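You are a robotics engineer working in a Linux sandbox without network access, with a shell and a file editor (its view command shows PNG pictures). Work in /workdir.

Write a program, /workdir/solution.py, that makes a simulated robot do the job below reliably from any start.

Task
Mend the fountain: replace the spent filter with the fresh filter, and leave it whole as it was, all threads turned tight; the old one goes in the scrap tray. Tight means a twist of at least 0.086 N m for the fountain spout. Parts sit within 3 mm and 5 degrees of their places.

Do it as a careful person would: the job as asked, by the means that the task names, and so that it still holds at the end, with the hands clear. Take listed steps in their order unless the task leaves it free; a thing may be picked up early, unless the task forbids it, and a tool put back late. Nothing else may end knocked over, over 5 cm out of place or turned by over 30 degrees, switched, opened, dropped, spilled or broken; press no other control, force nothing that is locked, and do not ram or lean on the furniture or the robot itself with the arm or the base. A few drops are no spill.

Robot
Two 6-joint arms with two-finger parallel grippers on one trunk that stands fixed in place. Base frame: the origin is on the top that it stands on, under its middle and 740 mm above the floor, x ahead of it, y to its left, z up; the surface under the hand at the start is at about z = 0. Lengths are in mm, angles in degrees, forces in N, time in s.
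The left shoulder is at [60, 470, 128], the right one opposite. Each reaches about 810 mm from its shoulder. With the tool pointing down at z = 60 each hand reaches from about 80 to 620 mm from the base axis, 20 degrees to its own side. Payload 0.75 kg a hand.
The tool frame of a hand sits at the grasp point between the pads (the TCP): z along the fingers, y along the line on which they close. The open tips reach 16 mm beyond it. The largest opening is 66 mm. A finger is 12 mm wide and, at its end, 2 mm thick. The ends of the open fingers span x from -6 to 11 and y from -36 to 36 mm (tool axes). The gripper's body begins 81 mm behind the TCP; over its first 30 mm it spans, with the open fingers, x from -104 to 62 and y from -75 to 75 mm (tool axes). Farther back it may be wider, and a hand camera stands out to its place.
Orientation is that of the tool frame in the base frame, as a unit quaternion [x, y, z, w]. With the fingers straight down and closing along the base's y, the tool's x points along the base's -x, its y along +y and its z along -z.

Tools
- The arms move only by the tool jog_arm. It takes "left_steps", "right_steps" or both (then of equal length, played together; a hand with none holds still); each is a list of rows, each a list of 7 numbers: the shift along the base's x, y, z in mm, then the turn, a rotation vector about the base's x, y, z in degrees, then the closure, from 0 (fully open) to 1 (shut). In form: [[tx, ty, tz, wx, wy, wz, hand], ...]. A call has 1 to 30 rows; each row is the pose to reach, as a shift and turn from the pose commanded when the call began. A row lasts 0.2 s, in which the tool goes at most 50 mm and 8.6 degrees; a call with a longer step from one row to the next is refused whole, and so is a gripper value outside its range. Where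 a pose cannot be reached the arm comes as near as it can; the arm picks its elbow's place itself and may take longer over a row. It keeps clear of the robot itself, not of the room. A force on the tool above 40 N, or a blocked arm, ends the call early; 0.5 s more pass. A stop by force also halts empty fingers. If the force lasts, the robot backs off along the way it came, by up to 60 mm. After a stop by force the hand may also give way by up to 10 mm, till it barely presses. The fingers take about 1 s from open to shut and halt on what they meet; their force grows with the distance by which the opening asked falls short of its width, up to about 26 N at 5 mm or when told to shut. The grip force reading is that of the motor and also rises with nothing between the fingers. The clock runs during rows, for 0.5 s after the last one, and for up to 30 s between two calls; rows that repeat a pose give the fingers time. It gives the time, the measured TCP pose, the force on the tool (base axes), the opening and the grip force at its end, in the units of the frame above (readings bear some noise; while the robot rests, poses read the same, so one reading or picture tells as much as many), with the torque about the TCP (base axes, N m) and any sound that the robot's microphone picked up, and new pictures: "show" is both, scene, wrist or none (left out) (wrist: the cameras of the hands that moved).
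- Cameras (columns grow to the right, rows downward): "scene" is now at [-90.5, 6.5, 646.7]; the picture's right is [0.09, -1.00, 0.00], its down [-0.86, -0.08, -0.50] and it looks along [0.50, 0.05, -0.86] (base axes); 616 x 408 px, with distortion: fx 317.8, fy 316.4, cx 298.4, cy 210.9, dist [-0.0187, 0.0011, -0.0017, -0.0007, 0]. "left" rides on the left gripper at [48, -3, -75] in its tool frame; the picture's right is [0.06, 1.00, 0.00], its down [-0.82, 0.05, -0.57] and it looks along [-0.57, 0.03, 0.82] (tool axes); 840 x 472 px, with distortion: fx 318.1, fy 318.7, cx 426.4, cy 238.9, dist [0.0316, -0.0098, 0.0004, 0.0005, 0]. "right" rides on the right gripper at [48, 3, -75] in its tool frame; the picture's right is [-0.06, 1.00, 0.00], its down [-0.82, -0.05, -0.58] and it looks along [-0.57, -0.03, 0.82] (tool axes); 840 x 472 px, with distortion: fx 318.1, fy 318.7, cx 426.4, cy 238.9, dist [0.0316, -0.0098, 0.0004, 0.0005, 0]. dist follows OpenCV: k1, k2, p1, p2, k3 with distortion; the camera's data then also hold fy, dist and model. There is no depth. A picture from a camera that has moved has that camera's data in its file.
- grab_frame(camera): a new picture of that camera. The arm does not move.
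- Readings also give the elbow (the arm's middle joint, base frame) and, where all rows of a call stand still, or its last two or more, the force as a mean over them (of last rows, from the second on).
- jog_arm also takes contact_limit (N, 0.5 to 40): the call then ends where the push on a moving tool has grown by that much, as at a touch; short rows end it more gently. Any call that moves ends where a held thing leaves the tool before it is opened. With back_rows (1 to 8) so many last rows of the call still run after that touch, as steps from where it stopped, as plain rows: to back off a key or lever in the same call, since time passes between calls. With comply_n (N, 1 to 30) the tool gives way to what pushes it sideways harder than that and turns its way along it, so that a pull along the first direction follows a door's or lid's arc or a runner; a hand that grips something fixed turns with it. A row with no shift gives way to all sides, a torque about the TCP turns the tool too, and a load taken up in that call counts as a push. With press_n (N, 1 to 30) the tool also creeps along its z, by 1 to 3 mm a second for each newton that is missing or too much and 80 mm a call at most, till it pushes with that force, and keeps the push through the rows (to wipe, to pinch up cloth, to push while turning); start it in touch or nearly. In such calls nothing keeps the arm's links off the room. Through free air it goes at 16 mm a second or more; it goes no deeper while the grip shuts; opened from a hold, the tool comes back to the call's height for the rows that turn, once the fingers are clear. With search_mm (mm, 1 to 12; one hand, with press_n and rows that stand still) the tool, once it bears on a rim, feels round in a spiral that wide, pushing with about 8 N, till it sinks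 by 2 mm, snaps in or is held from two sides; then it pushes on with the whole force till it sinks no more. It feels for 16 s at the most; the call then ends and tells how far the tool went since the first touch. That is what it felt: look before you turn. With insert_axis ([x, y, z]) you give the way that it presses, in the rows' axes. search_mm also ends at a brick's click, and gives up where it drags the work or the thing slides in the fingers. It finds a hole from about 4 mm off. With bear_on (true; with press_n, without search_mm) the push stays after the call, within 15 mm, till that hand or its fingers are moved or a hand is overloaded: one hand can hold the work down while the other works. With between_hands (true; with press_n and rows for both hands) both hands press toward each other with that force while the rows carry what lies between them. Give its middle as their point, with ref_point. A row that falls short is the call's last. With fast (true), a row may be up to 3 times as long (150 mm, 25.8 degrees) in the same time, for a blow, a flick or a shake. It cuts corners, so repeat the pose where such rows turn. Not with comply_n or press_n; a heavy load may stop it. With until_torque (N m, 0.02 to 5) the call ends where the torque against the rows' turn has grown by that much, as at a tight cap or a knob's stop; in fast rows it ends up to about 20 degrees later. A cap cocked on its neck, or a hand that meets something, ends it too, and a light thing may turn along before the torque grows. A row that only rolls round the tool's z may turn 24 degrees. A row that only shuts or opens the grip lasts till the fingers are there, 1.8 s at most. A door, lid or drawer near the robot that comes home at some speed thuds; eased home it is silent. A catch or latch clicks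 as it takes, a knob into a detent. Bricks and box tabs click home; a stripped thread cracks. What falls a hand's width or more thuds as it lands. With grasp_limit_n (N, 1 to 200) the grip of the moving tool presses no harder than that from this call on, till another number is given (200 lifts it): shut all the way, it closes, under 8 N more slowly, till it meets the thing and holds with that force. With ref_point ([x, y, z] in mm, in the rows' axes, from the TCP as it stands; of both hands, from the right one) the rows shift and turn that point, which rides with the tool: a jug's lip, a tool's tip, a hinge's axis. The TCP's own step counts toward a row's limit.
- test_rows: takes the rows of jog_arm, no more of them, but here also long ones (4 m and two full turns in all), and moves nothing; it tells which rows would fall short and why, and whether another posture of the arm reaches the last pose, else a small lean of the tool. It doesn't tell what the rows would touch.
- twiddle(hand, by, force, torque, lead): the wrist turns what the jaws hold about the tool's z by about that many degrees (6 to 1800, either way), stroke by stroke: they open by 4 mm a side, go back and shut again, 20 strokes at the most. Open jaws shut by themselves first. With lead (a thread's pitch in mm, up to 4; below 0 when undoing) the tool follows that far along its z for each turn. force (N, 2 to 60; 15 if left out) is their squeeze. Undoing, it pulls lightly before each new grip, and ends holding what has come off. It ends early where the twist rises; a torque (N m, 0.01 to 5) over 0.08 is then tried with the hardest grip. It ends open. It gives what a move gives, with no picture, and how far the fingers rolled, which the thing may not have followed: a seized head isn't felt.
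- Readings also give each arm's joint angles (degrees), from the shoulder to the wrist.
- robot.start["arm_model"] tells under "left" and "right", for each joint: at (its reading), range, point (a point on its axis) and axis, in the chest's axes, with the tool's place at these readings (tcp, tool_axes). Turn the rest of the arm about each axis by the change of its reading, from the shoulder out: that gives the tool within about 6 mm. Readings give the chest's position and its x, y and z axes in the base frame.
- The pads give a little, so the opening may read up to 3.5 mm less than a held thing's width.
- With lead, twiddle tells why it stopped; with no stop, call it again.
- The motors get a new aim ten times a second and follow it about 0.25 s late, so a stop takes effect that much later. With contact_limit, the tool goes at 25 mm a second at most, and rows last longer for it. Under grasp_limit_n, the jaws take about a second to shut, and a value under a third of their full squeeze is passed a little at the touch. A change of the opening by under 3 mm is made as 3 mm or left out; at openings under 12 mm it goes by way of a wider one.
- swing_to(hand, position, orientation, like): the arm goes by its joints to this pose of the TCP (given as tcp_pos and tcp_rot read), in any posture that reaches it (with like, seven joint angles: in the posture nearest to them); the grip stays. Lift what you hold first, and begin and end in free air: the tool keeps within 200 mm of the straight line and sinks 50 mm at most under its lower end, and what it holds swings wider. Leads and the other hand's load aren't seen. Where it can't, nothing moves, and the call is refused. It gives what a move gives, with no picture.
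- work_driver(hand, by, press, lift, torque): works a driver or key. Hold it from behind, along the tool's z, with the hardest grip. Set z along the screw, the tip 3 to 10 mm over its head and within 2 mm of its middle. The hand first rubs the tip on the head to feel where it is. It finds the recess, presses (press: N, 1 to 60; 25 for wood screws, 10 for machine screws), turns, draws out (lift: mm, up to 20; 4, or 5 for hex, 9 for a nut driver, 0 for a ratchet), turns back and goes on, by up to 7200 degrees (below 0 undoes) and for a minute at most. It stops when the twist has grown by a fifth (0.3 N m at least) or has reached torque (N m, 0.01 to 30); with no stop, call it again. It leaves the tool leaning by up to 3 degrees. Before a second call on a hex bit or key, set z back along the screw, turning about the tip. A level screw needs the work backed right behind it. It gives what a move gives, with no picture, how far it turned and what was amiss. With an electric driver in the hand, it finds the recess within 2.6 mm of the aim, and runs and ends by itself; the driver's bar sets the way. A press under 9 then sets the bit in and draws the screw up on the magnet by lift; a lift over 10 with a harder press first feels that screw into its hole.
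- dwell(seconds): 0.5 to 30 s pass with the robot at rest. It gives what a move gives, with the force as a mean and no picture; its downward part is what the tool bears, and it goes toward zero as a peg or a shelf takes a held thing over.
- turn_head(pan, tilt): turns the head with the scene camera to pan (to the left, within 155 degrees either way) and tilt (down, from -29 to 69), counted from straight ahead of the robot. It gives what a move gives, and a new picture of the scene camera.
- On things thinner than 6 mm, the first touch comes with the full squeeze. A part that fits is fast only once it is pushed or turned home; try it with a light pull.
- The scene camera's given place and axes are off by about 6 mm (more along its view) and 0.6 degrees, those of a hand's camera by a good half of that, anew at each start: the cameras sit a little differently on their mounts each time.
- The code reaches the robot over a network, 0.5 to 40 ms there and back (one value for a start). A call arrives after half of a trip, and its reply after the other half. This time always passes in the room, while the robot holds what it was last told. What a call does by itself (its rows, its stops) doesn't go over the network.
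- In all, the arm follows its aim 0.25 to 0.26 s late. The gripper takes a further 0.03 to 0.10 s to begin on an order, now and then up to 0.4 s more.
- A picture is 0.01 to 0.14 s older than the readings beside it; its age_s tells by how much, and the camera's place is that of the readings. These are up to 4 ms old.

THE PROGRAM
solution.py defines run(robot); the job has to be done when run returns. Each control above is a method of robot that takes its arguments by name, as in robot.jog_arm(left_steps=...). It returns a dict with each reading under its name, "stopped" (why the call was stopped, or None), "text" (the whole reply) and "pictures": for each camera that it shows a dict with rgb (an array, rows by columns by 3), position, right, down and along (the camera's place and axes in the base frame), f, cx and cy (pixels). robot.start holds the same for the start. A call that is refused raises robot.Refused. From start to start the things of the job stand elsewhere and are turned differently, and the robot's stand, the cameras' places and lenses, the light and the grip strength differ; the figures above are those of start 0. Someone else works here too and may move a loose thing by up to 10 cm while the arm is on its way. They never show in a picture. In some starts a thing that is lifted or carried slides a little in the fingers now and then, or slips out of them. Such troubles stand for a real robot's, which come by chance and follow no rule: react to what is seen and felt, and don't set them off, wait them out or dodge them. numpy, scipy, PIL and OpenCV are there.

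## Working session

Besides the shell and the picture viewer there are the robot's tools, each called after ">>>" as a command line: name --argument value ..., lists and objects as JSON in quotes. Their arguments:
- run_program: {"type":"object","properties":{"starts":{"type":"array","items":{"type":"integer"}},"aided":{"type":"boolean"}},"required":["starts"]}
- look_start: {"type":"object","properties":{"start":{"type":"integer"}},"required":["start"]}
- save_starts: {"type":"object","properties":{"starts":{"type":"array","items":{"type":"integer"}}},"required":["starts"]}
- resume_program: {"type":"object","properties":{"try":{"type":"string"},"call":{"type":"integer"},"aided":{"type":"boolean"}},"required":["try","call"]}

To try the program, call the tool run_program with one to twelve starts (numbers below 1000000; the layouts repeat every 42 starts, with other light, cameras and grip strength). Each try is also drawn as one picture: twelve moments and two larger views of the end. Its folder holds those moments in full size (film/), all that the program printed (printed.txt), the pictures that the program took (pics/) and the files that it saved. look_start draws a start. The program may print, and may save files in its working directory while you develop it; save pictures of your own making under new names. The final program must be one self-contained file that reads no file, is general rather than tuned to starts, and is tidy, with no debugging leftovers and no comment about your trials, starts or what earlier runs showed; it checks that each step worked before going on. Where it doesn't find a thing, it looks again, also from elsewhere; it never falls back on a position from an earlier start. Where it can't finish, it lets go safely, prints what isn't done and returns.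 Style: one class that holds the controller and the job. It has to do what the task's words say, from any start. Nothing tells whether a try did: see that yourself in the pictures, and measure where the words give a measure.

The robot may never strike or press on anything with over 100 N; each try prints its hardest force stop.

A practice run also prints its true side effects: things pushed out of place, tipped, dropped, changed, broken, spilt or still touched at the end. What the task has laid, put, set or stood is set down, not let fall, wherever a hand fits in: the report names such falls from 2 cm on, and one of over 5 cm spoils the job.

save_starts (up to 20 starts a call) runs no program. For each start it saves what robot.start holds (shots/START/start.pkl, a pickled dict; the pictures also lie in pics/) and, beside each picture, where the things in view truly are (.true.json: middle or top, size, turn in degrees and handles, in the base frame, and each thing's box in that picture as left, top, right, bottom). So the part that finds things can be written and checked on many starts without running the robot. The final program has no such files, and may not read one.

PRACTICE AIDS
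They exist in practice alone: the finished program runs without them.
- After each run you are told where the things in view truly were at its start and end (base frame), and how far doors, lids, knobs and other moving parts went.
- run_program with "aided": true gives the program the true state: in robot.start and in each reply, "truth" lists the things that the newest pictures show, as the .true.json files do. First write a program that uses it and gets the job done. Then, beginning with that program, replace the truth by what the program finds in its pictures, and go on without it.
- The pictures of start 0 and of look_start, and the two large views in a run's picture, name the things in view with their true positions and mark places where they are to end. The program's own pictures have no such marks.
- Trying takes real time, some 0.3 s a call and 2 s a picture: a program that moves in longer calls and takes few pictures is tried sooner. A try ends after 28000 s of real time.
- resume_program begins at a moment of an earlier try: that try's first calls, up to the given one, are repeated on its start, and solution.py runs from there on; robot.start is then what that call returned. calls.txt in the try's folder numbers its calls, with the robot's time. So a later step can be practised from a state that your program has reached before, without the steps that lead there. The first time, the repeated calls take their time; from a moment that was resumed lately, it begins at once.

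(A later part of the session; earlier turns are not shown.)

View /workdir/tmp/scenes0.png

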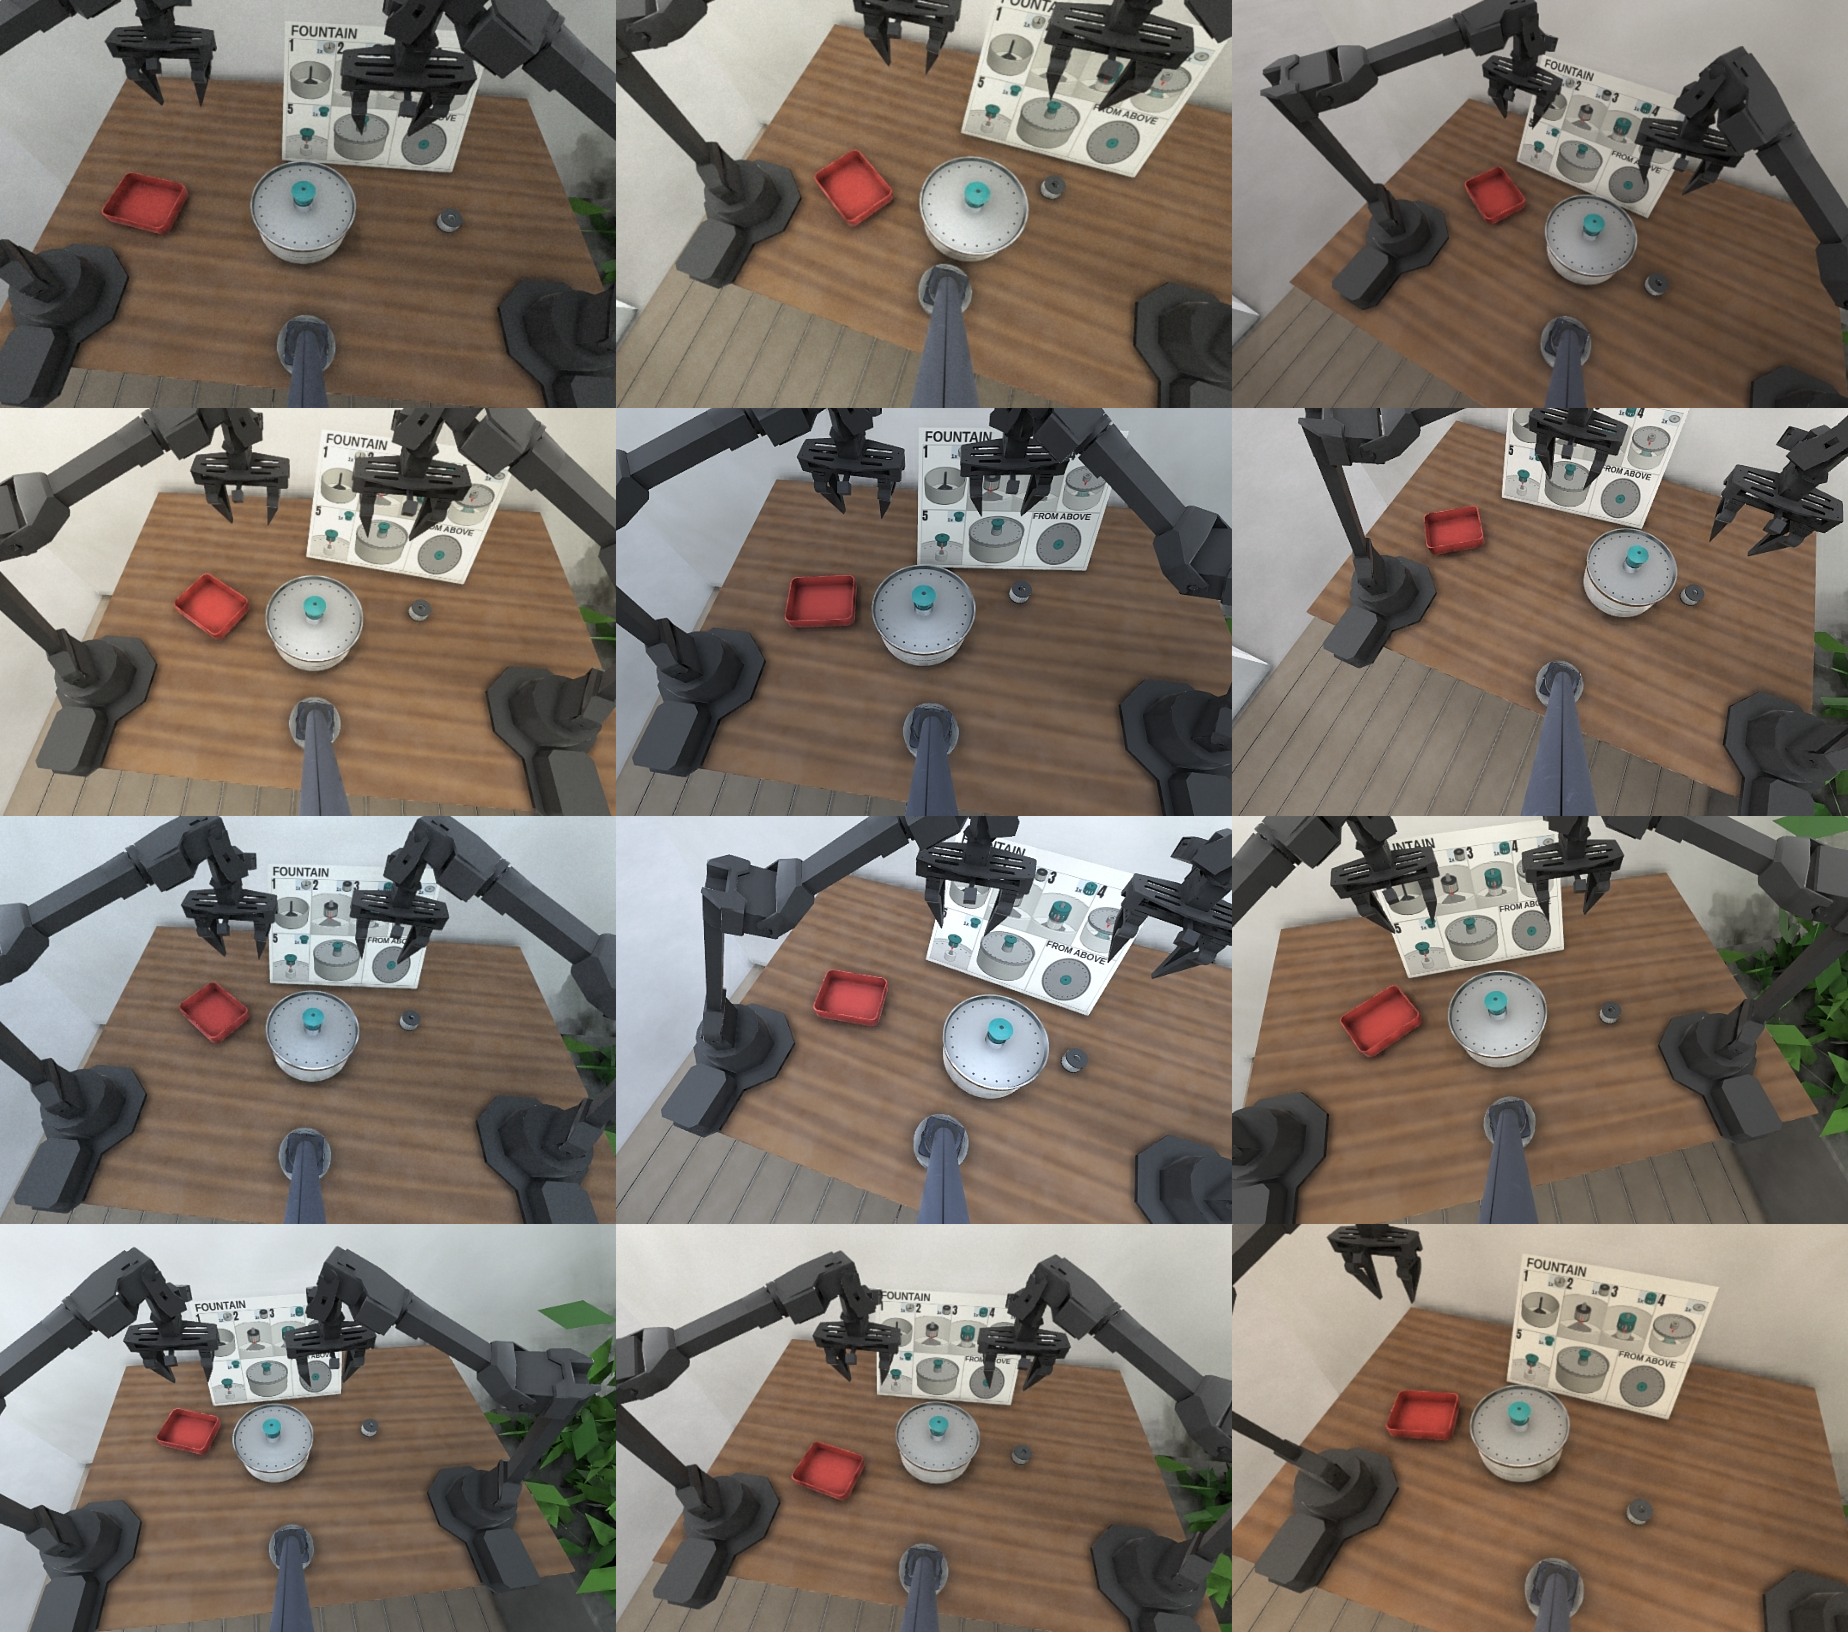

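View /workdir/tmp/scenes1.png

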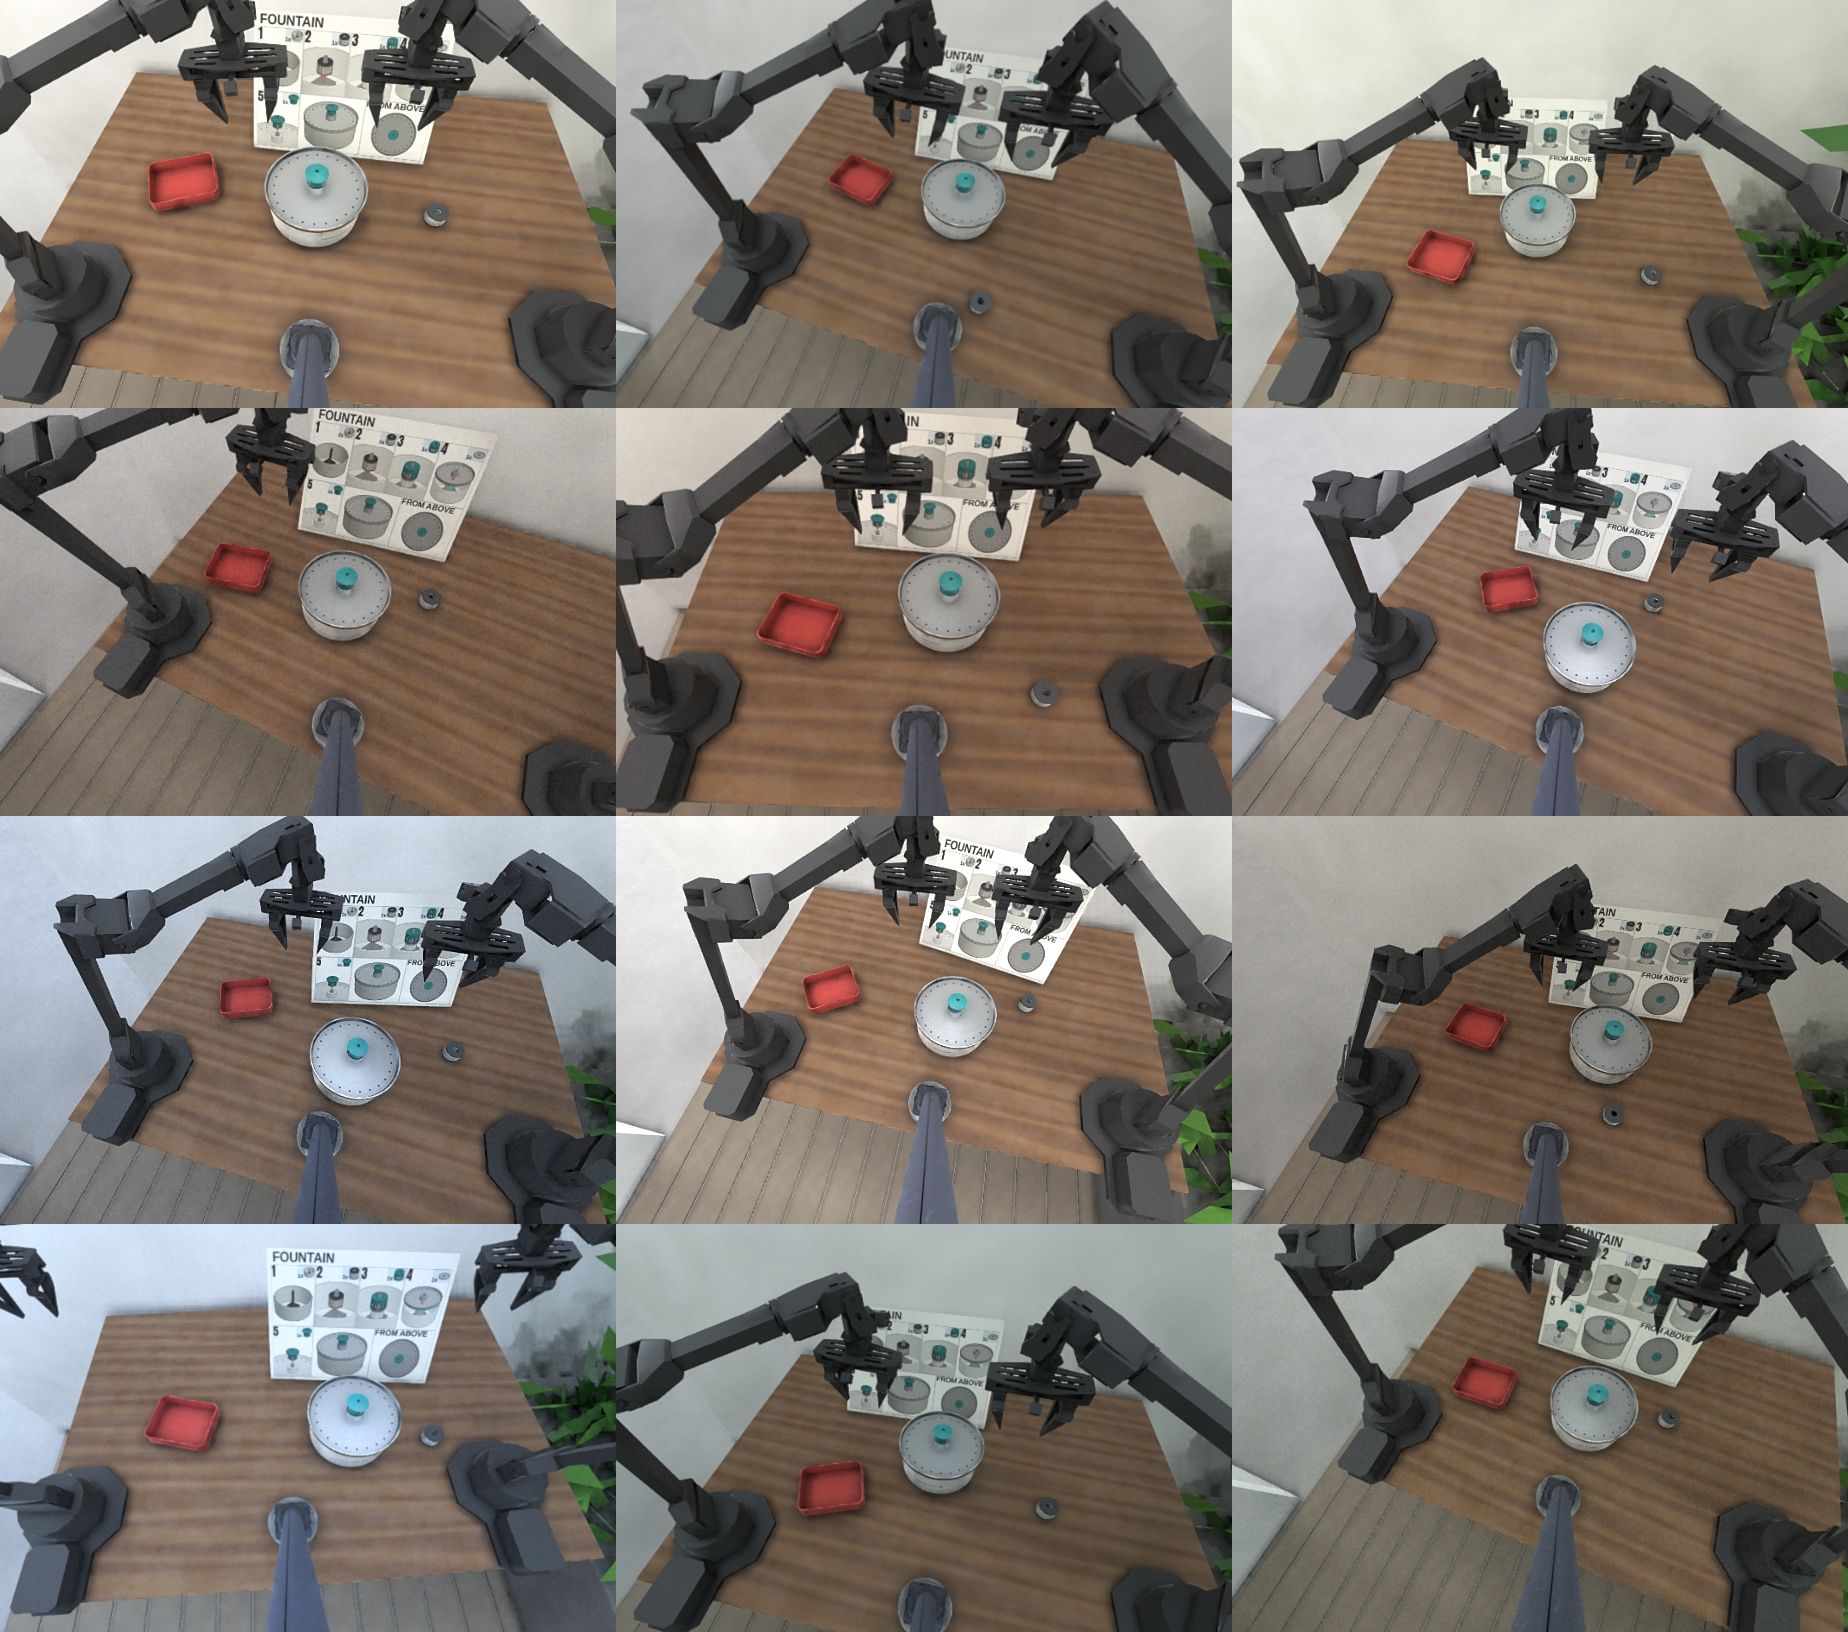

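```bash
cd /workdir; python3 -c "
import pickle, numpy as np
from PIL import Image
ims=[]
for s in [0,3,4,9,12,6]:
    d=pickle.load(open(f'shots/{s}/start.pkl','rb'))
    ims.append(d['pictures']['right']['rgb'][::-1,::-1])
g=np.vstack([np.hstack(ims[i*2:i*2+2]) for i in range(3)])
Image.fromarray(g).save(f'tmp/w.png')
"
```

```text
(no output)
```

View /workdir/tmp/w.png

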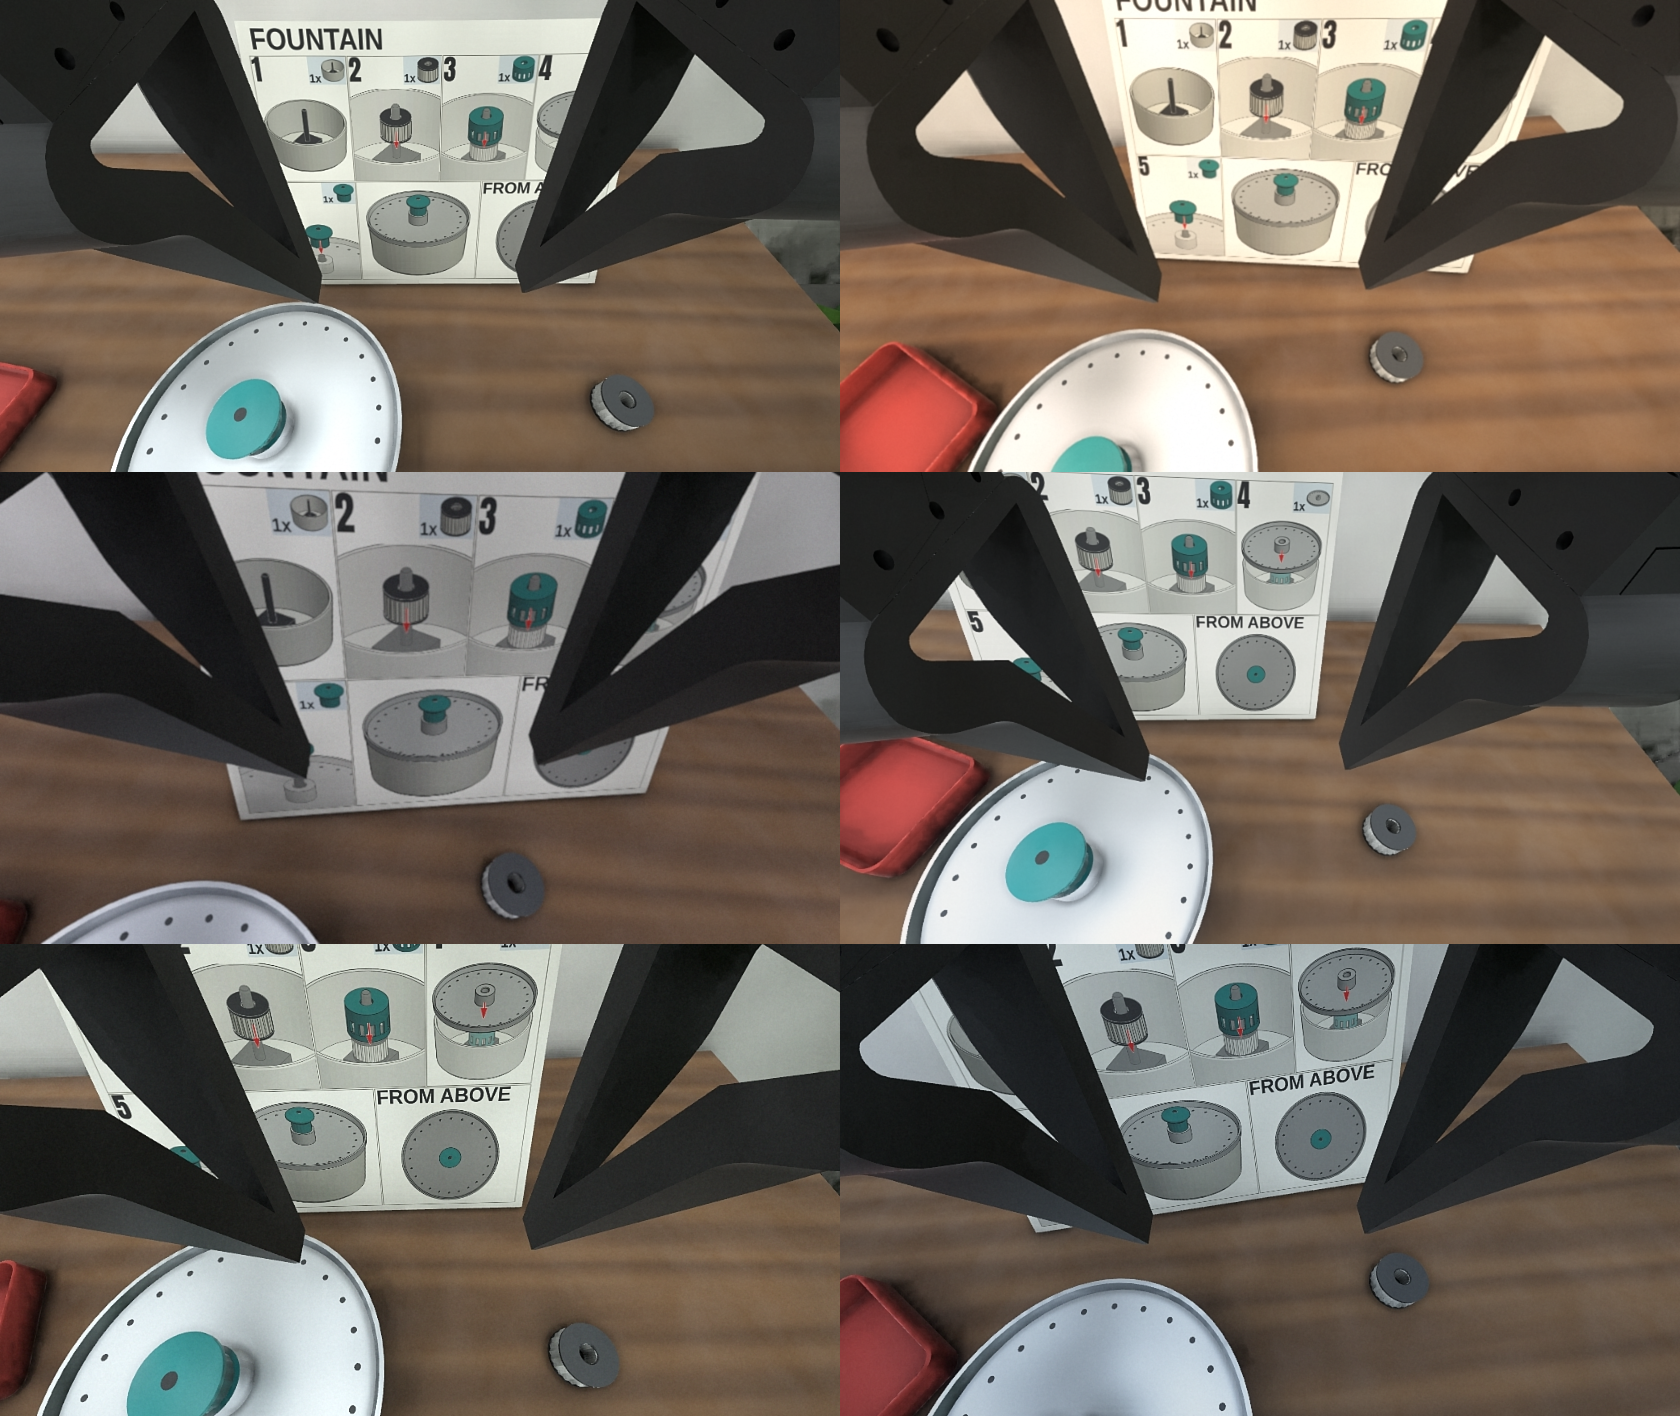

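```bash
cd /workdir; cat > solution.py <<'EOF'
import os, pickle, numpy as np
from scipy.spatial.transform import Rotation as Rot
LOG=[]
def down(yaw):
    return Rot.from_euler('z',yaw,degrees=True)*Rot.from_quat([0,1,0,0])
class E:
    def __init__(s,robot):
        s.r=robot; s.last=robot.start; s.grip={'left':0,'right':0}
    def note(s,tag,rep,h):
        s.last=rep
        LOG.append((tag,rep))
        R=Rot.from_quat(rep[h+'_tcp_rot'])
        print(tag,rep['clock'],rep[h+'_tcp_pos'],np.round((R*Rot.from_quat([0,1,0,0]).inv()).as_rotvec(degrees=True),1),'F',rep[h+'_contact_force'],'T',rep[h+'_ft_torque'],'w',rep[h+'_grip_width'],rep[h+'_gripper_force'],rep['stopped'])
    def go(s,h,p,R,show=None,step=25,**k):
        d=np.array(p,float)-s.last[h+'_tcp_pos']
        w=(R*Rot.from_quat(s.last[h+'_tcp_rot']).inv()).as_rotvec(degrees=True)
        n=int(max(1,np.ceil(np.linalg.norm(d)/step),np.ceil(np.linalg.norm(w)/7)))
        rows=[[*(d*(i+1)/n),*(w*(i+1)/n),s.grip[h]] for i in range(n)]
        rows=[[float(x) for x in r] for r in rows]
        if show: k['show']=show
        rep=s.r.jog_arm(**{h+'_steps':rows},**k)
        s.note('go %s'%np.round(p,1),rep,h)
        return rep
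def run(robot):
    print(os.getcwd(),os.listdir('.'),dir(robot))
    e=E(robot)
    print(robot.start['truth'])
    e.go('right',[300,-400,300],down(0))
    for i in range(3): e.go('left',[253,26,230],down(0),show='wrist' if i==2 else None)
    print(e.last['text']); print(e.last.keys())
    for i in range(3): e.go('left',[253,26,190],down(0),show='wrist' if i==2 else None)
    for yaw in [-30,-60,-90,-120,30,60]:
        for i in range(3): e.go('left',[253,26,190],down(yaw),show='both' if i==2 else None)
    pickle.dump(LOG,open('log.pkl','wb'))
EOF
```

```text
(no output)
```

>>> run_program --starts '[0]' --aided true

```text
start 0: the program ran to its end; ended at 31 s after 25 calls; force stops 0; side effects: none; picture: runs/005_start0/film.png
truly, at the start (base frame, mm): fountain basin middle [253.0, 26.0, 61.0], turned -81.0 degrees; fresh filter middle [285.0, -296.0, 15.0], turned -64.0 degrees; drinking dish middle [253.0, 26.0, 97.0], turned -81.0 degrees; fountain spout middle [253.0, 26.0, 128.0], turned -81.0 degrees; scrap top [271.0, 380.0, 4.0], turned -100.0 degrees; scrap tray middle [271.0, 380.0, 18.0], turned -100.0 degrees; leaflet middle [527.0, -119.0, 133.0], turned -90.0 degrees
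truly, at the end (base frame, mm): fountain basin middle [253.0, 26.0, 61.0], turned -81.0 degrees; fresh filter middle [285.0, -296.0, 15.0], turned -64.0 degrees; drinking dish middle [253.0, 26.0, 97.0], turned -81.0 degrees; fountain spout middle [253.0, 26.0, 128.0], turned -81.0 degrees; scrap top [271.0, 380.0, 4.0], turned -100.0 degrees; leaflet middle [527.0, -119.0, 133.0], turned -90.0 degrees; scrap tray middle [271.0, 380.0, 18.0], turned -100.0 degrees
 7.8 [253.0, 24.3, 181.7] [0.9 0.5 0.1] F [5.7, -12.9, 1.9] T [0.08, -0.03, -0.03] w 66.0 0.2 None
go [253  26 190] 8.5 [251.8, 25.1, 189.5] [-0.3  0.1  0. ] F [5.4, -12.5, 2.7] T [0.07, 0.09, -0.02] w 66.0 0.0 None
go [253  26 190] 9.2 [251.7, 25.5, 189.4] [-0.2  0.1  0. ] F [4.3, -12.9, 3.0] T [0.12, 0.11, 0.04] w 66.0 0.1 None
go [253  26 190] 10.8 [253.2, 28.8, 192.6] [ -0.2   0.8 -29.9] F [-1.9, 2.6, -3.1] T [-0.08, -0.03, 0.08] w 66.0 0.1 None
go [253  26 190] 11.5 [256.2, 28.1, 193.8] [ -0.2   0.  -30. ] F [-2.5, 6.4, -2.6] T [0.07, 0.12, -0.03] w 66.0 0.0 None
go [253  26 190] 12.2 [254.9, 24.5, 193.2] [ -0.7  -0.6 -30. ] F [2.1, -3.7, 3.0] T [0.06, 0.09, -0.09] w 66.0 0.0 None
go [253  26 190] 13.9 [251.7, 25.4, 190.9] [ -0.5   0.1 -59.6] F [1.5, -1.1, 1.9] T [0.04, 0.05, 0.11] w 66.0 0.0 None
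go [253  26 190] 14.7 [252.7, 26.3, 189.7] [ -0.1   0.2 -59.8] F [0.0, 1.6, 2.5] T [0.05, 0.08, 0.08] w 66.0 0.1 None
go [253  26 190] 15.4 [253.0, 26.0, 189.5] [ -0.1   0.1 -60.3] F [2.1, -2.6, 3.0] T [0.06, 0.07, 0.1] w 66.0 0.2 None
go [253  26 190] 17.0 [252.4, 26.3, 188.5] [ -0.1   0.4 -90.1] F [-3.0, 7.0, -2.9] T [-0.06, -0.04, 0.08] w 66.0 0.2 None
go [253  26 190] 17.7 [252.5, 26.8, 190.4] [  0.1   0.4 -90.2] F [-4.6, 11.1, -4.0] T [-0.1, -0.01, 0.07] w 66.0 0.1 None
go [253  26 190] 18.5 [254.7, 24.3, 189.4] [ -0.1  -0.6 -90.2] F [0.6, 1.1, 0.0] T [-0.06, 0.04, -0.09] w 66.0 0.1 None
go [253  26 190] 20.1 [251.9, 26.3, 189.5] [  -0.3    0.6 -119.6] F [-2.5, 3.7, -1.4] T [-0.06, -0.01, 0.11] w 66.0 0.1 None
go [253  26 190] 20.8 [252.1, 26.2, 189.5] [  -0.3    0.6 -119.7] F [-0.9, 2.3, 0.2] T [0.06, 0.06, 0.07] w 66.0 0.0 None
go [253  26 190] 21.5 [253.8, 24.4, 188.4] [-1.000e-01 -6.000e-01 -1.205e+02] F [3.0, -8.5, 2.3] T [0.05, 0.07, 0.05] w 66.0 0.0 None
go [253  26 190] 26.4 [252.2, 27.6, 193.0] [ 2.4 -0.3 29.4] F [-1.0, 1.1, 0.6] T [0.08, -0.04, -0.07] w 66.0 0.1 None
go [253  26 190] 27.2 [251.6, 23.4, 181.9] [ 1.  0. 30.] F [5.2, -12.3, 3.1] T [0.08, 0.0, -0.08] w 66.0 0.1 None
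go [253  26 190] 27.9 [253.7, 25.9, 188.0] [ 0.1  0.2 30.4] F [2.5, -8.1, -0.1] T [-0.03, -0.11, 0.05] w 66.0 0.0 None
go [253  26 190] 29.4 [256.0, 29.9, 190.9] [ 0.4 -1.2 59.6] F [1.9, -1.6, -1.9] T [0.07, -0.01, -0.1] w 66.0 0.0 None
go [253  26 190] 30.1 [252.9, 26.4, 192.3] [-0.2 -0.1 60.4] F [-0.1, -0.5, -1.2] T [0.07, -0.02, -0.05] w 66.0 0.0 None
go [253  26 190] 30.9 [253.3, 25.0, 192.3] [-0.7  0.  60.3] F [2.5, -5.7, 2.0] T [0.12, -0.02, 0.1] w 66.0 0.1 None
```

```bash
cd /workdir; ls -R runs/005_start0 | head -70; head -c 6000 runs/005_start0/printed.txt; cat runs/005_start0/calls.txt | head -8
```

```text
runs/005_start0:
calls.txt
film
film.png
log.pkl
pics
printed.txt
solution.py

runs/005_start0/film:
00_0s.png
01_5s.png
02_11s.png
03_12s.png
04_15s.png
05_19s.png
06_19s.png
07_22s.png
08_27s.png
09_28s.png
10_31s.png
11_31s.png

runs/005_start0/pics:
000_left.json
000_left.png
000_right.json
000_right.png
000_scene.json
000_scene.png
005_left.json
005_left.png
008_left.json
008_left.png
012_left.json
012_left.png
012_scene.json
012_scene.png
015_left.json
015_left.png
015_scene.json
015_scene.png
018_left.json
018_left.png
018_scene.json
018_scene.png
021_left.json
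021_left.png
021_scene.json
021_scene.png
025_left.json
025_left.png
025_scene.json
025_scene.png
028_left.json
028_left.png
028_scene.json
028_scene.png
/workdir/runs/005_start0 ['.link', 'solution.py', 'printed.txt', 'pics'] ['Refused', '__class__', '__delattr__', '__dict__', '__dir__', '__doc__', '__eq__', '__firstlineno__', '__format__', '__ge__', '__getattr__', '__getattribute__', '__getstate__', '__gt__', '__hash__', '__init__', '__init_subclass__', '__le__', '__lt__', '__module__', '__ne__', '__new__', '__reduce__', '__reduce_ex__', '__repr__', '__setattr__', '__sizeof__', '__static_attributes__', '__str__', '__subclasshook__', '__weakref__', '_answer', '_n', 'start']
[{'name': 'fountain basin', 'centre': [253.0, 26.0, 61.0], 'size': [200.0, 200.0, 122.0], 'yaw': -81.0, 'tilt': 0, 'foot_top_z': [0.0, 123.0]}, {'name': 'fresh filter', 'centre': [285.0, -296.0, 15.0], 'size': [46.0, 46.0, 30.0], 'yaw': -64.0, 'tilt': 0, 'foot_top_z': [0.0, 30.0]}, {'name': 'drinking dish', 'centre': [253.0, 26.0, 97.0], 'size': [206.0, 206.0, 31.0], 'yaw': -81.0, 'tilt': 0, 'foot_top_z': [81.0, 112.0]}, {'name': 'fountain spout', 'centre': [253.0, 26.0, 128.0], 'size': [46.0, 46.0, 32.0], 'yaw': -81.0, 'tilt': 0, 'foot_top_z': [112.0, 144.0]}, {'name': 'scrap', 'top': [271.0, 380.0, 4.0], 'size': [144.0, 114.0], 'yaw': -100.0}, {'name': 'scrap tray', 'centre': [271.0, 380.0, 18.0], 'size': [150.0, 120.0, 35.0], 'yaw': -100.0, 'tilt': 0, 'foot_top_z': [0.0, 35.0]}, {'name': 'leaflet', 'centre': [527.0, -119.0, 133.0], 'size': [420.0, 193.0, 265.0], 'yaw': -90.0, 'tilt': 0, 'foot_top_z': [0.0, 265.0]}]
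go [ 300 -400  300] 2.9 [300.7, -401.0, 303.8] [ 0.6  0.2 -0.2] F [4.6, 2.0, 4.1] T [-0.05, -0.1, -0.12] w 66.0 0.0 None
go [253  26 230] 5.5 [252.1, 28.7, 228.7] [ 0.5 -0.1 -0.1] F [-5.5, 11.4, -4.9] T [-0.11, 0.05, -0.14] w 66.0 0.1 None
go [253  26 230] 6.2 [253.4, 25.8, 230.5] [ 0.2 -0.3  0. ] F [-4.3, 11.5, -4.9] T [-0.09, -0.03, -0.07] w 66.0 0.0 None
go [253  26 230] 6.9 [252.4, 24.8, 230.3] [0. 0. 0.] F [-2.4, 5.5, -1.5] T [0.13, -0.03, 0.0] w 66.0 0.0 None
clock: 6.9
left_tcp_pos: [252.4, 24.8, 230.3]
left_tcp_rot: [0.0, 1.0, 0.0, 0.0]
left_contact_force: [-2.4, 5.5, -1.5]
left_ft_torque: [0.13, -0.03, 0.0]
left_grip_width: 66.0
left_gripper_force: 0.0
left_joint angles: [66.6, 27.7, 0.0, 50.0, 0.1, 102.3, 66.6]
left_elbow: [136.1, 294.1, 366.0]
right_tcp_pos: [299.8, -401.2, 303.5]
right_tcp_rot: [0.001, 1.0, 0.005, -0.003]
right_contact_force: [3.9, 1.6, 2.8]
right_ft_torque: [-0.06, -0.08, -0.12]
right_grip_width: 66.0
right_gripper_force: 0.0
right_joint angles: [15.5, -19.0, 0.0, 95.1, 0.7, 104.0, 15.7]
right_elbow: [19.9, -481.0, 430.9]
left joints allow a turn about the tool's z of: [240.0, -100.0]
chest position: [-0.0, 0.1, 128.1]
chest axes: [[1.0, 0.0, 0.0], [0.0, 1.0, 0.0], [0.0, 0.0, 1.0]]
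head pan, tilt: [5.4, 59.9]
dict_keys(['stopped', 'text', 'clock', 'left_tcp_pos', 'left_tcp_rot', 'left_contact_force', 'left_ft_torque', 'left_grip_width', 'left_gripper_force', 'left_joint angles', 'left_elbow', 'right_tcp_pos', 'right_tcp_rot', 'right_contact_force', 'right_ft_torque', 'right_grip_width', 'right_gripper_force', 'right_joint angles', 'right_elbow', "left joints allow a turn about the tool's z of", 'chest position', 'chest axes', 'head pan, tilt', 'truth', 'pictures'])
go [253  26 190] 7.8 [253.0, 24.3, 181.7] [0.9 0.5 0.1] F [5.7, -12.9, 1.9] T [0.08, -0.03, -0.03] w 66.0 0.2 None
go [253  26 190] 8.5 [251.8, 25.1, 189.5] [-0.3  0.1  0. ] F [5.4, -12.5, 2.7] T [0.07, 0.09, -0.02] w 66.0 0.0 None
go [253  26 190] 9.2 [251.7, 25.5, 189.4] [-0.2  0.1  0. ] F [4.3, -12.9, 3.0] T [0.12, 0.11, 0.04] w 66.0 0.1 None
go [253  26 190] 10.8 [253.2, 28.8, 192.6] [ -0.2   0.8 -29.9] F [-1.9, 2.6, -3.1] T [-0.08, -0.03, 0.08] w 66.0 0.1 None
go [253  26 190] 11.5 [256.2, 28.1, 193.8] [ -0.2   0.  -30. ] F [-2.5, 6.4, -2.6] T [0.07, 0.12, -0.03] w 66.0 0.0 None
go [253  26 190] 12.2 [254.9, 24.5, 193.2] [ -0.7  -0.6 -30. ] F [2.1, -3.7, 3.0] T [0.06, 0.09, -0.09] w 66.0 0.0 None
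go [253  26 190] 13.9 [251.7, 25.4, 190.9] [ -0.5   0.1 -59.6] F [1.5, -1.1, 1.9] T [0.04, 0.05, 0.11] w 66.0 0.0 None
go [253  26 190] 14.7 [252.7, 26.3, 189.7] [ -0.1   0.2 -59.8] F [0.0, 1.6, 2.5] T [0.05, 0.08, 0.08] w 66.0 0.1 None
go [253  26 190] 15.4 [253.0, 26.0, 189.5] [ -0.1   0.1 -60.3] F [2.1, -2.6, 3.0] T [0.06, 0.07, 0.1] w 66.0 0.2 None
go [253  26 190] 17.0 [252.4, 26.3, 188.5] [ -0.1   0.4 -90.1] F [-3.0, 7.0, -2.9] T [-0.06, -0.04, 0.08] w 66.0 0.2 None
go [253  26 190] 17.7 [252.5, 26.8, 190.4] [  0.1   0.4 -90.2] F [-4.6, 11.1, -4.0] T [-0.1, -0.01, 0.07] w 66.0 0.1 None
go [253  26 190] 18.5 [254.7, 24.3, 189.4] [ -0.1  -0.6 -90.2] F [0.6, 1.1, 0.0] T [-0.06, 0.04, -0.09] w 66.0 0.1 None
go [253  26 190] 20.1 [251.9, 26.3, 189.5] [  -0.3    0.6 -119.6] F [-2.5, 3.7, -1.4] T [-0.06, -0.01, 0.11] w 66.0 0.1 None
go [253  26 190] 20.8 [252.1, 26.2, 189.5] [  -0.3    0.6 -119.7] F [-0.9, 2.3, 0.2] T [0.06, 0.06, 0.07] w 66.0 0.0 None
go [253  26 190] 21.5 [253.8, 24.4, 188.4] [-1.000e-01 -6.000e-01 -1.205e+02] F [3.0, -8.5, 2.3] T [0.05, 0.07, 0.05] w 66.0 0.0 None
go [253  26 190] 26.4 [252.2, 27.6, 193.0] [ 2.4 -0.3 29.4] F [-1.0, 1.1, 0.6] T [0.08, -0.04, -0.07] w 66.0 0.1 None
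go [253  26 190] 27.2 [251.6, 23.4, 181.9] [ 1.  0. 30.] F [5.2, -12.3, 3.1] T [0.08, 0.0, -0.08] w 66.0 0.1 None
go [253  26 190] 27.9 [253.7, 25.9, 188.0] [ 0.1  0.2 30.4] F [2.5, -8.1, -0.1] T [-0.03, -0.11, 0.05] w 66.0 0.0 None
go [253  26 190] 29.4 [256.0, 29.9, 190.9] [ 0.4 -1.2 59.6] F [1.9, -1.6, -1.9] T [0.07, -0.01, -0.1] w 66.0 0.0 None
go [253  26 190] 30.1 [252.9, 26.4, 192.3] [-0.2 -0.1 60.4] F [-0.1, -0.5, -1.2] T [0.07, -0.02, -0.05] w 66.0 0.0 None
go [253  26 190] 30.9 [253.3, 25.0, 192.3] [-0.7  0.  60.3] F [2.5, -5.7, 2.0] T [0.12, -0.02, 0.1] w 66.0 0.1 None
1 2.9 s jog_arm
2 5.5 s jog_arm
3 6.2 s jog_arm
4 6.9 s jog_arm
5 7.8 s jog_arm
6 8.5 s jog_arm
7 9.2 s jog_arm
8 10.8 s jog_arm
```

```bash
cd /workdir; cat > mont.py <<'EOF'
import sys, glob
from PIL import Image, ImageDraw
# usage: mont.py out cols scale files...
out,cols,sc=sys.argv[1],int(sys.argv[2]),float(sys.argv[3])
fs=sys.argv[4:]
ims=[Image.open(f).convert('RGB') for f in fs]
w=int(max(i.width for i in ims)*sc);h=int(max(i.height for i in ims)*sc)
rows=(len(ims)+cols-1)//cols
G=Image.new('RGB',(w*cols,h*rows))
for k,(f,i) in enumerate(zip(fs,ims)):
    i=i.resize((int(i.width*sc),int(i.height*sc)),Image.LANCZOS)
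    ImageDraw.Draw(i).text((3,i.height-12),'/'.join([f.split('/')[-3] if f.count('/')>1 else '',f.split('/')[-1]]),fill=(255,255,0))
    G.paste(i,((k%cols)*w,(k//cols)*h))
G.save(out)
EOF
P=runs/005_start0/pics; python3 mont.py tmp/m.png 2 1 $P/005_left.png $P/008_left.png $P/015_left.png $P/021_left.png $P/028_left.png $P/015_scene.png
```

```text
(no output)
```

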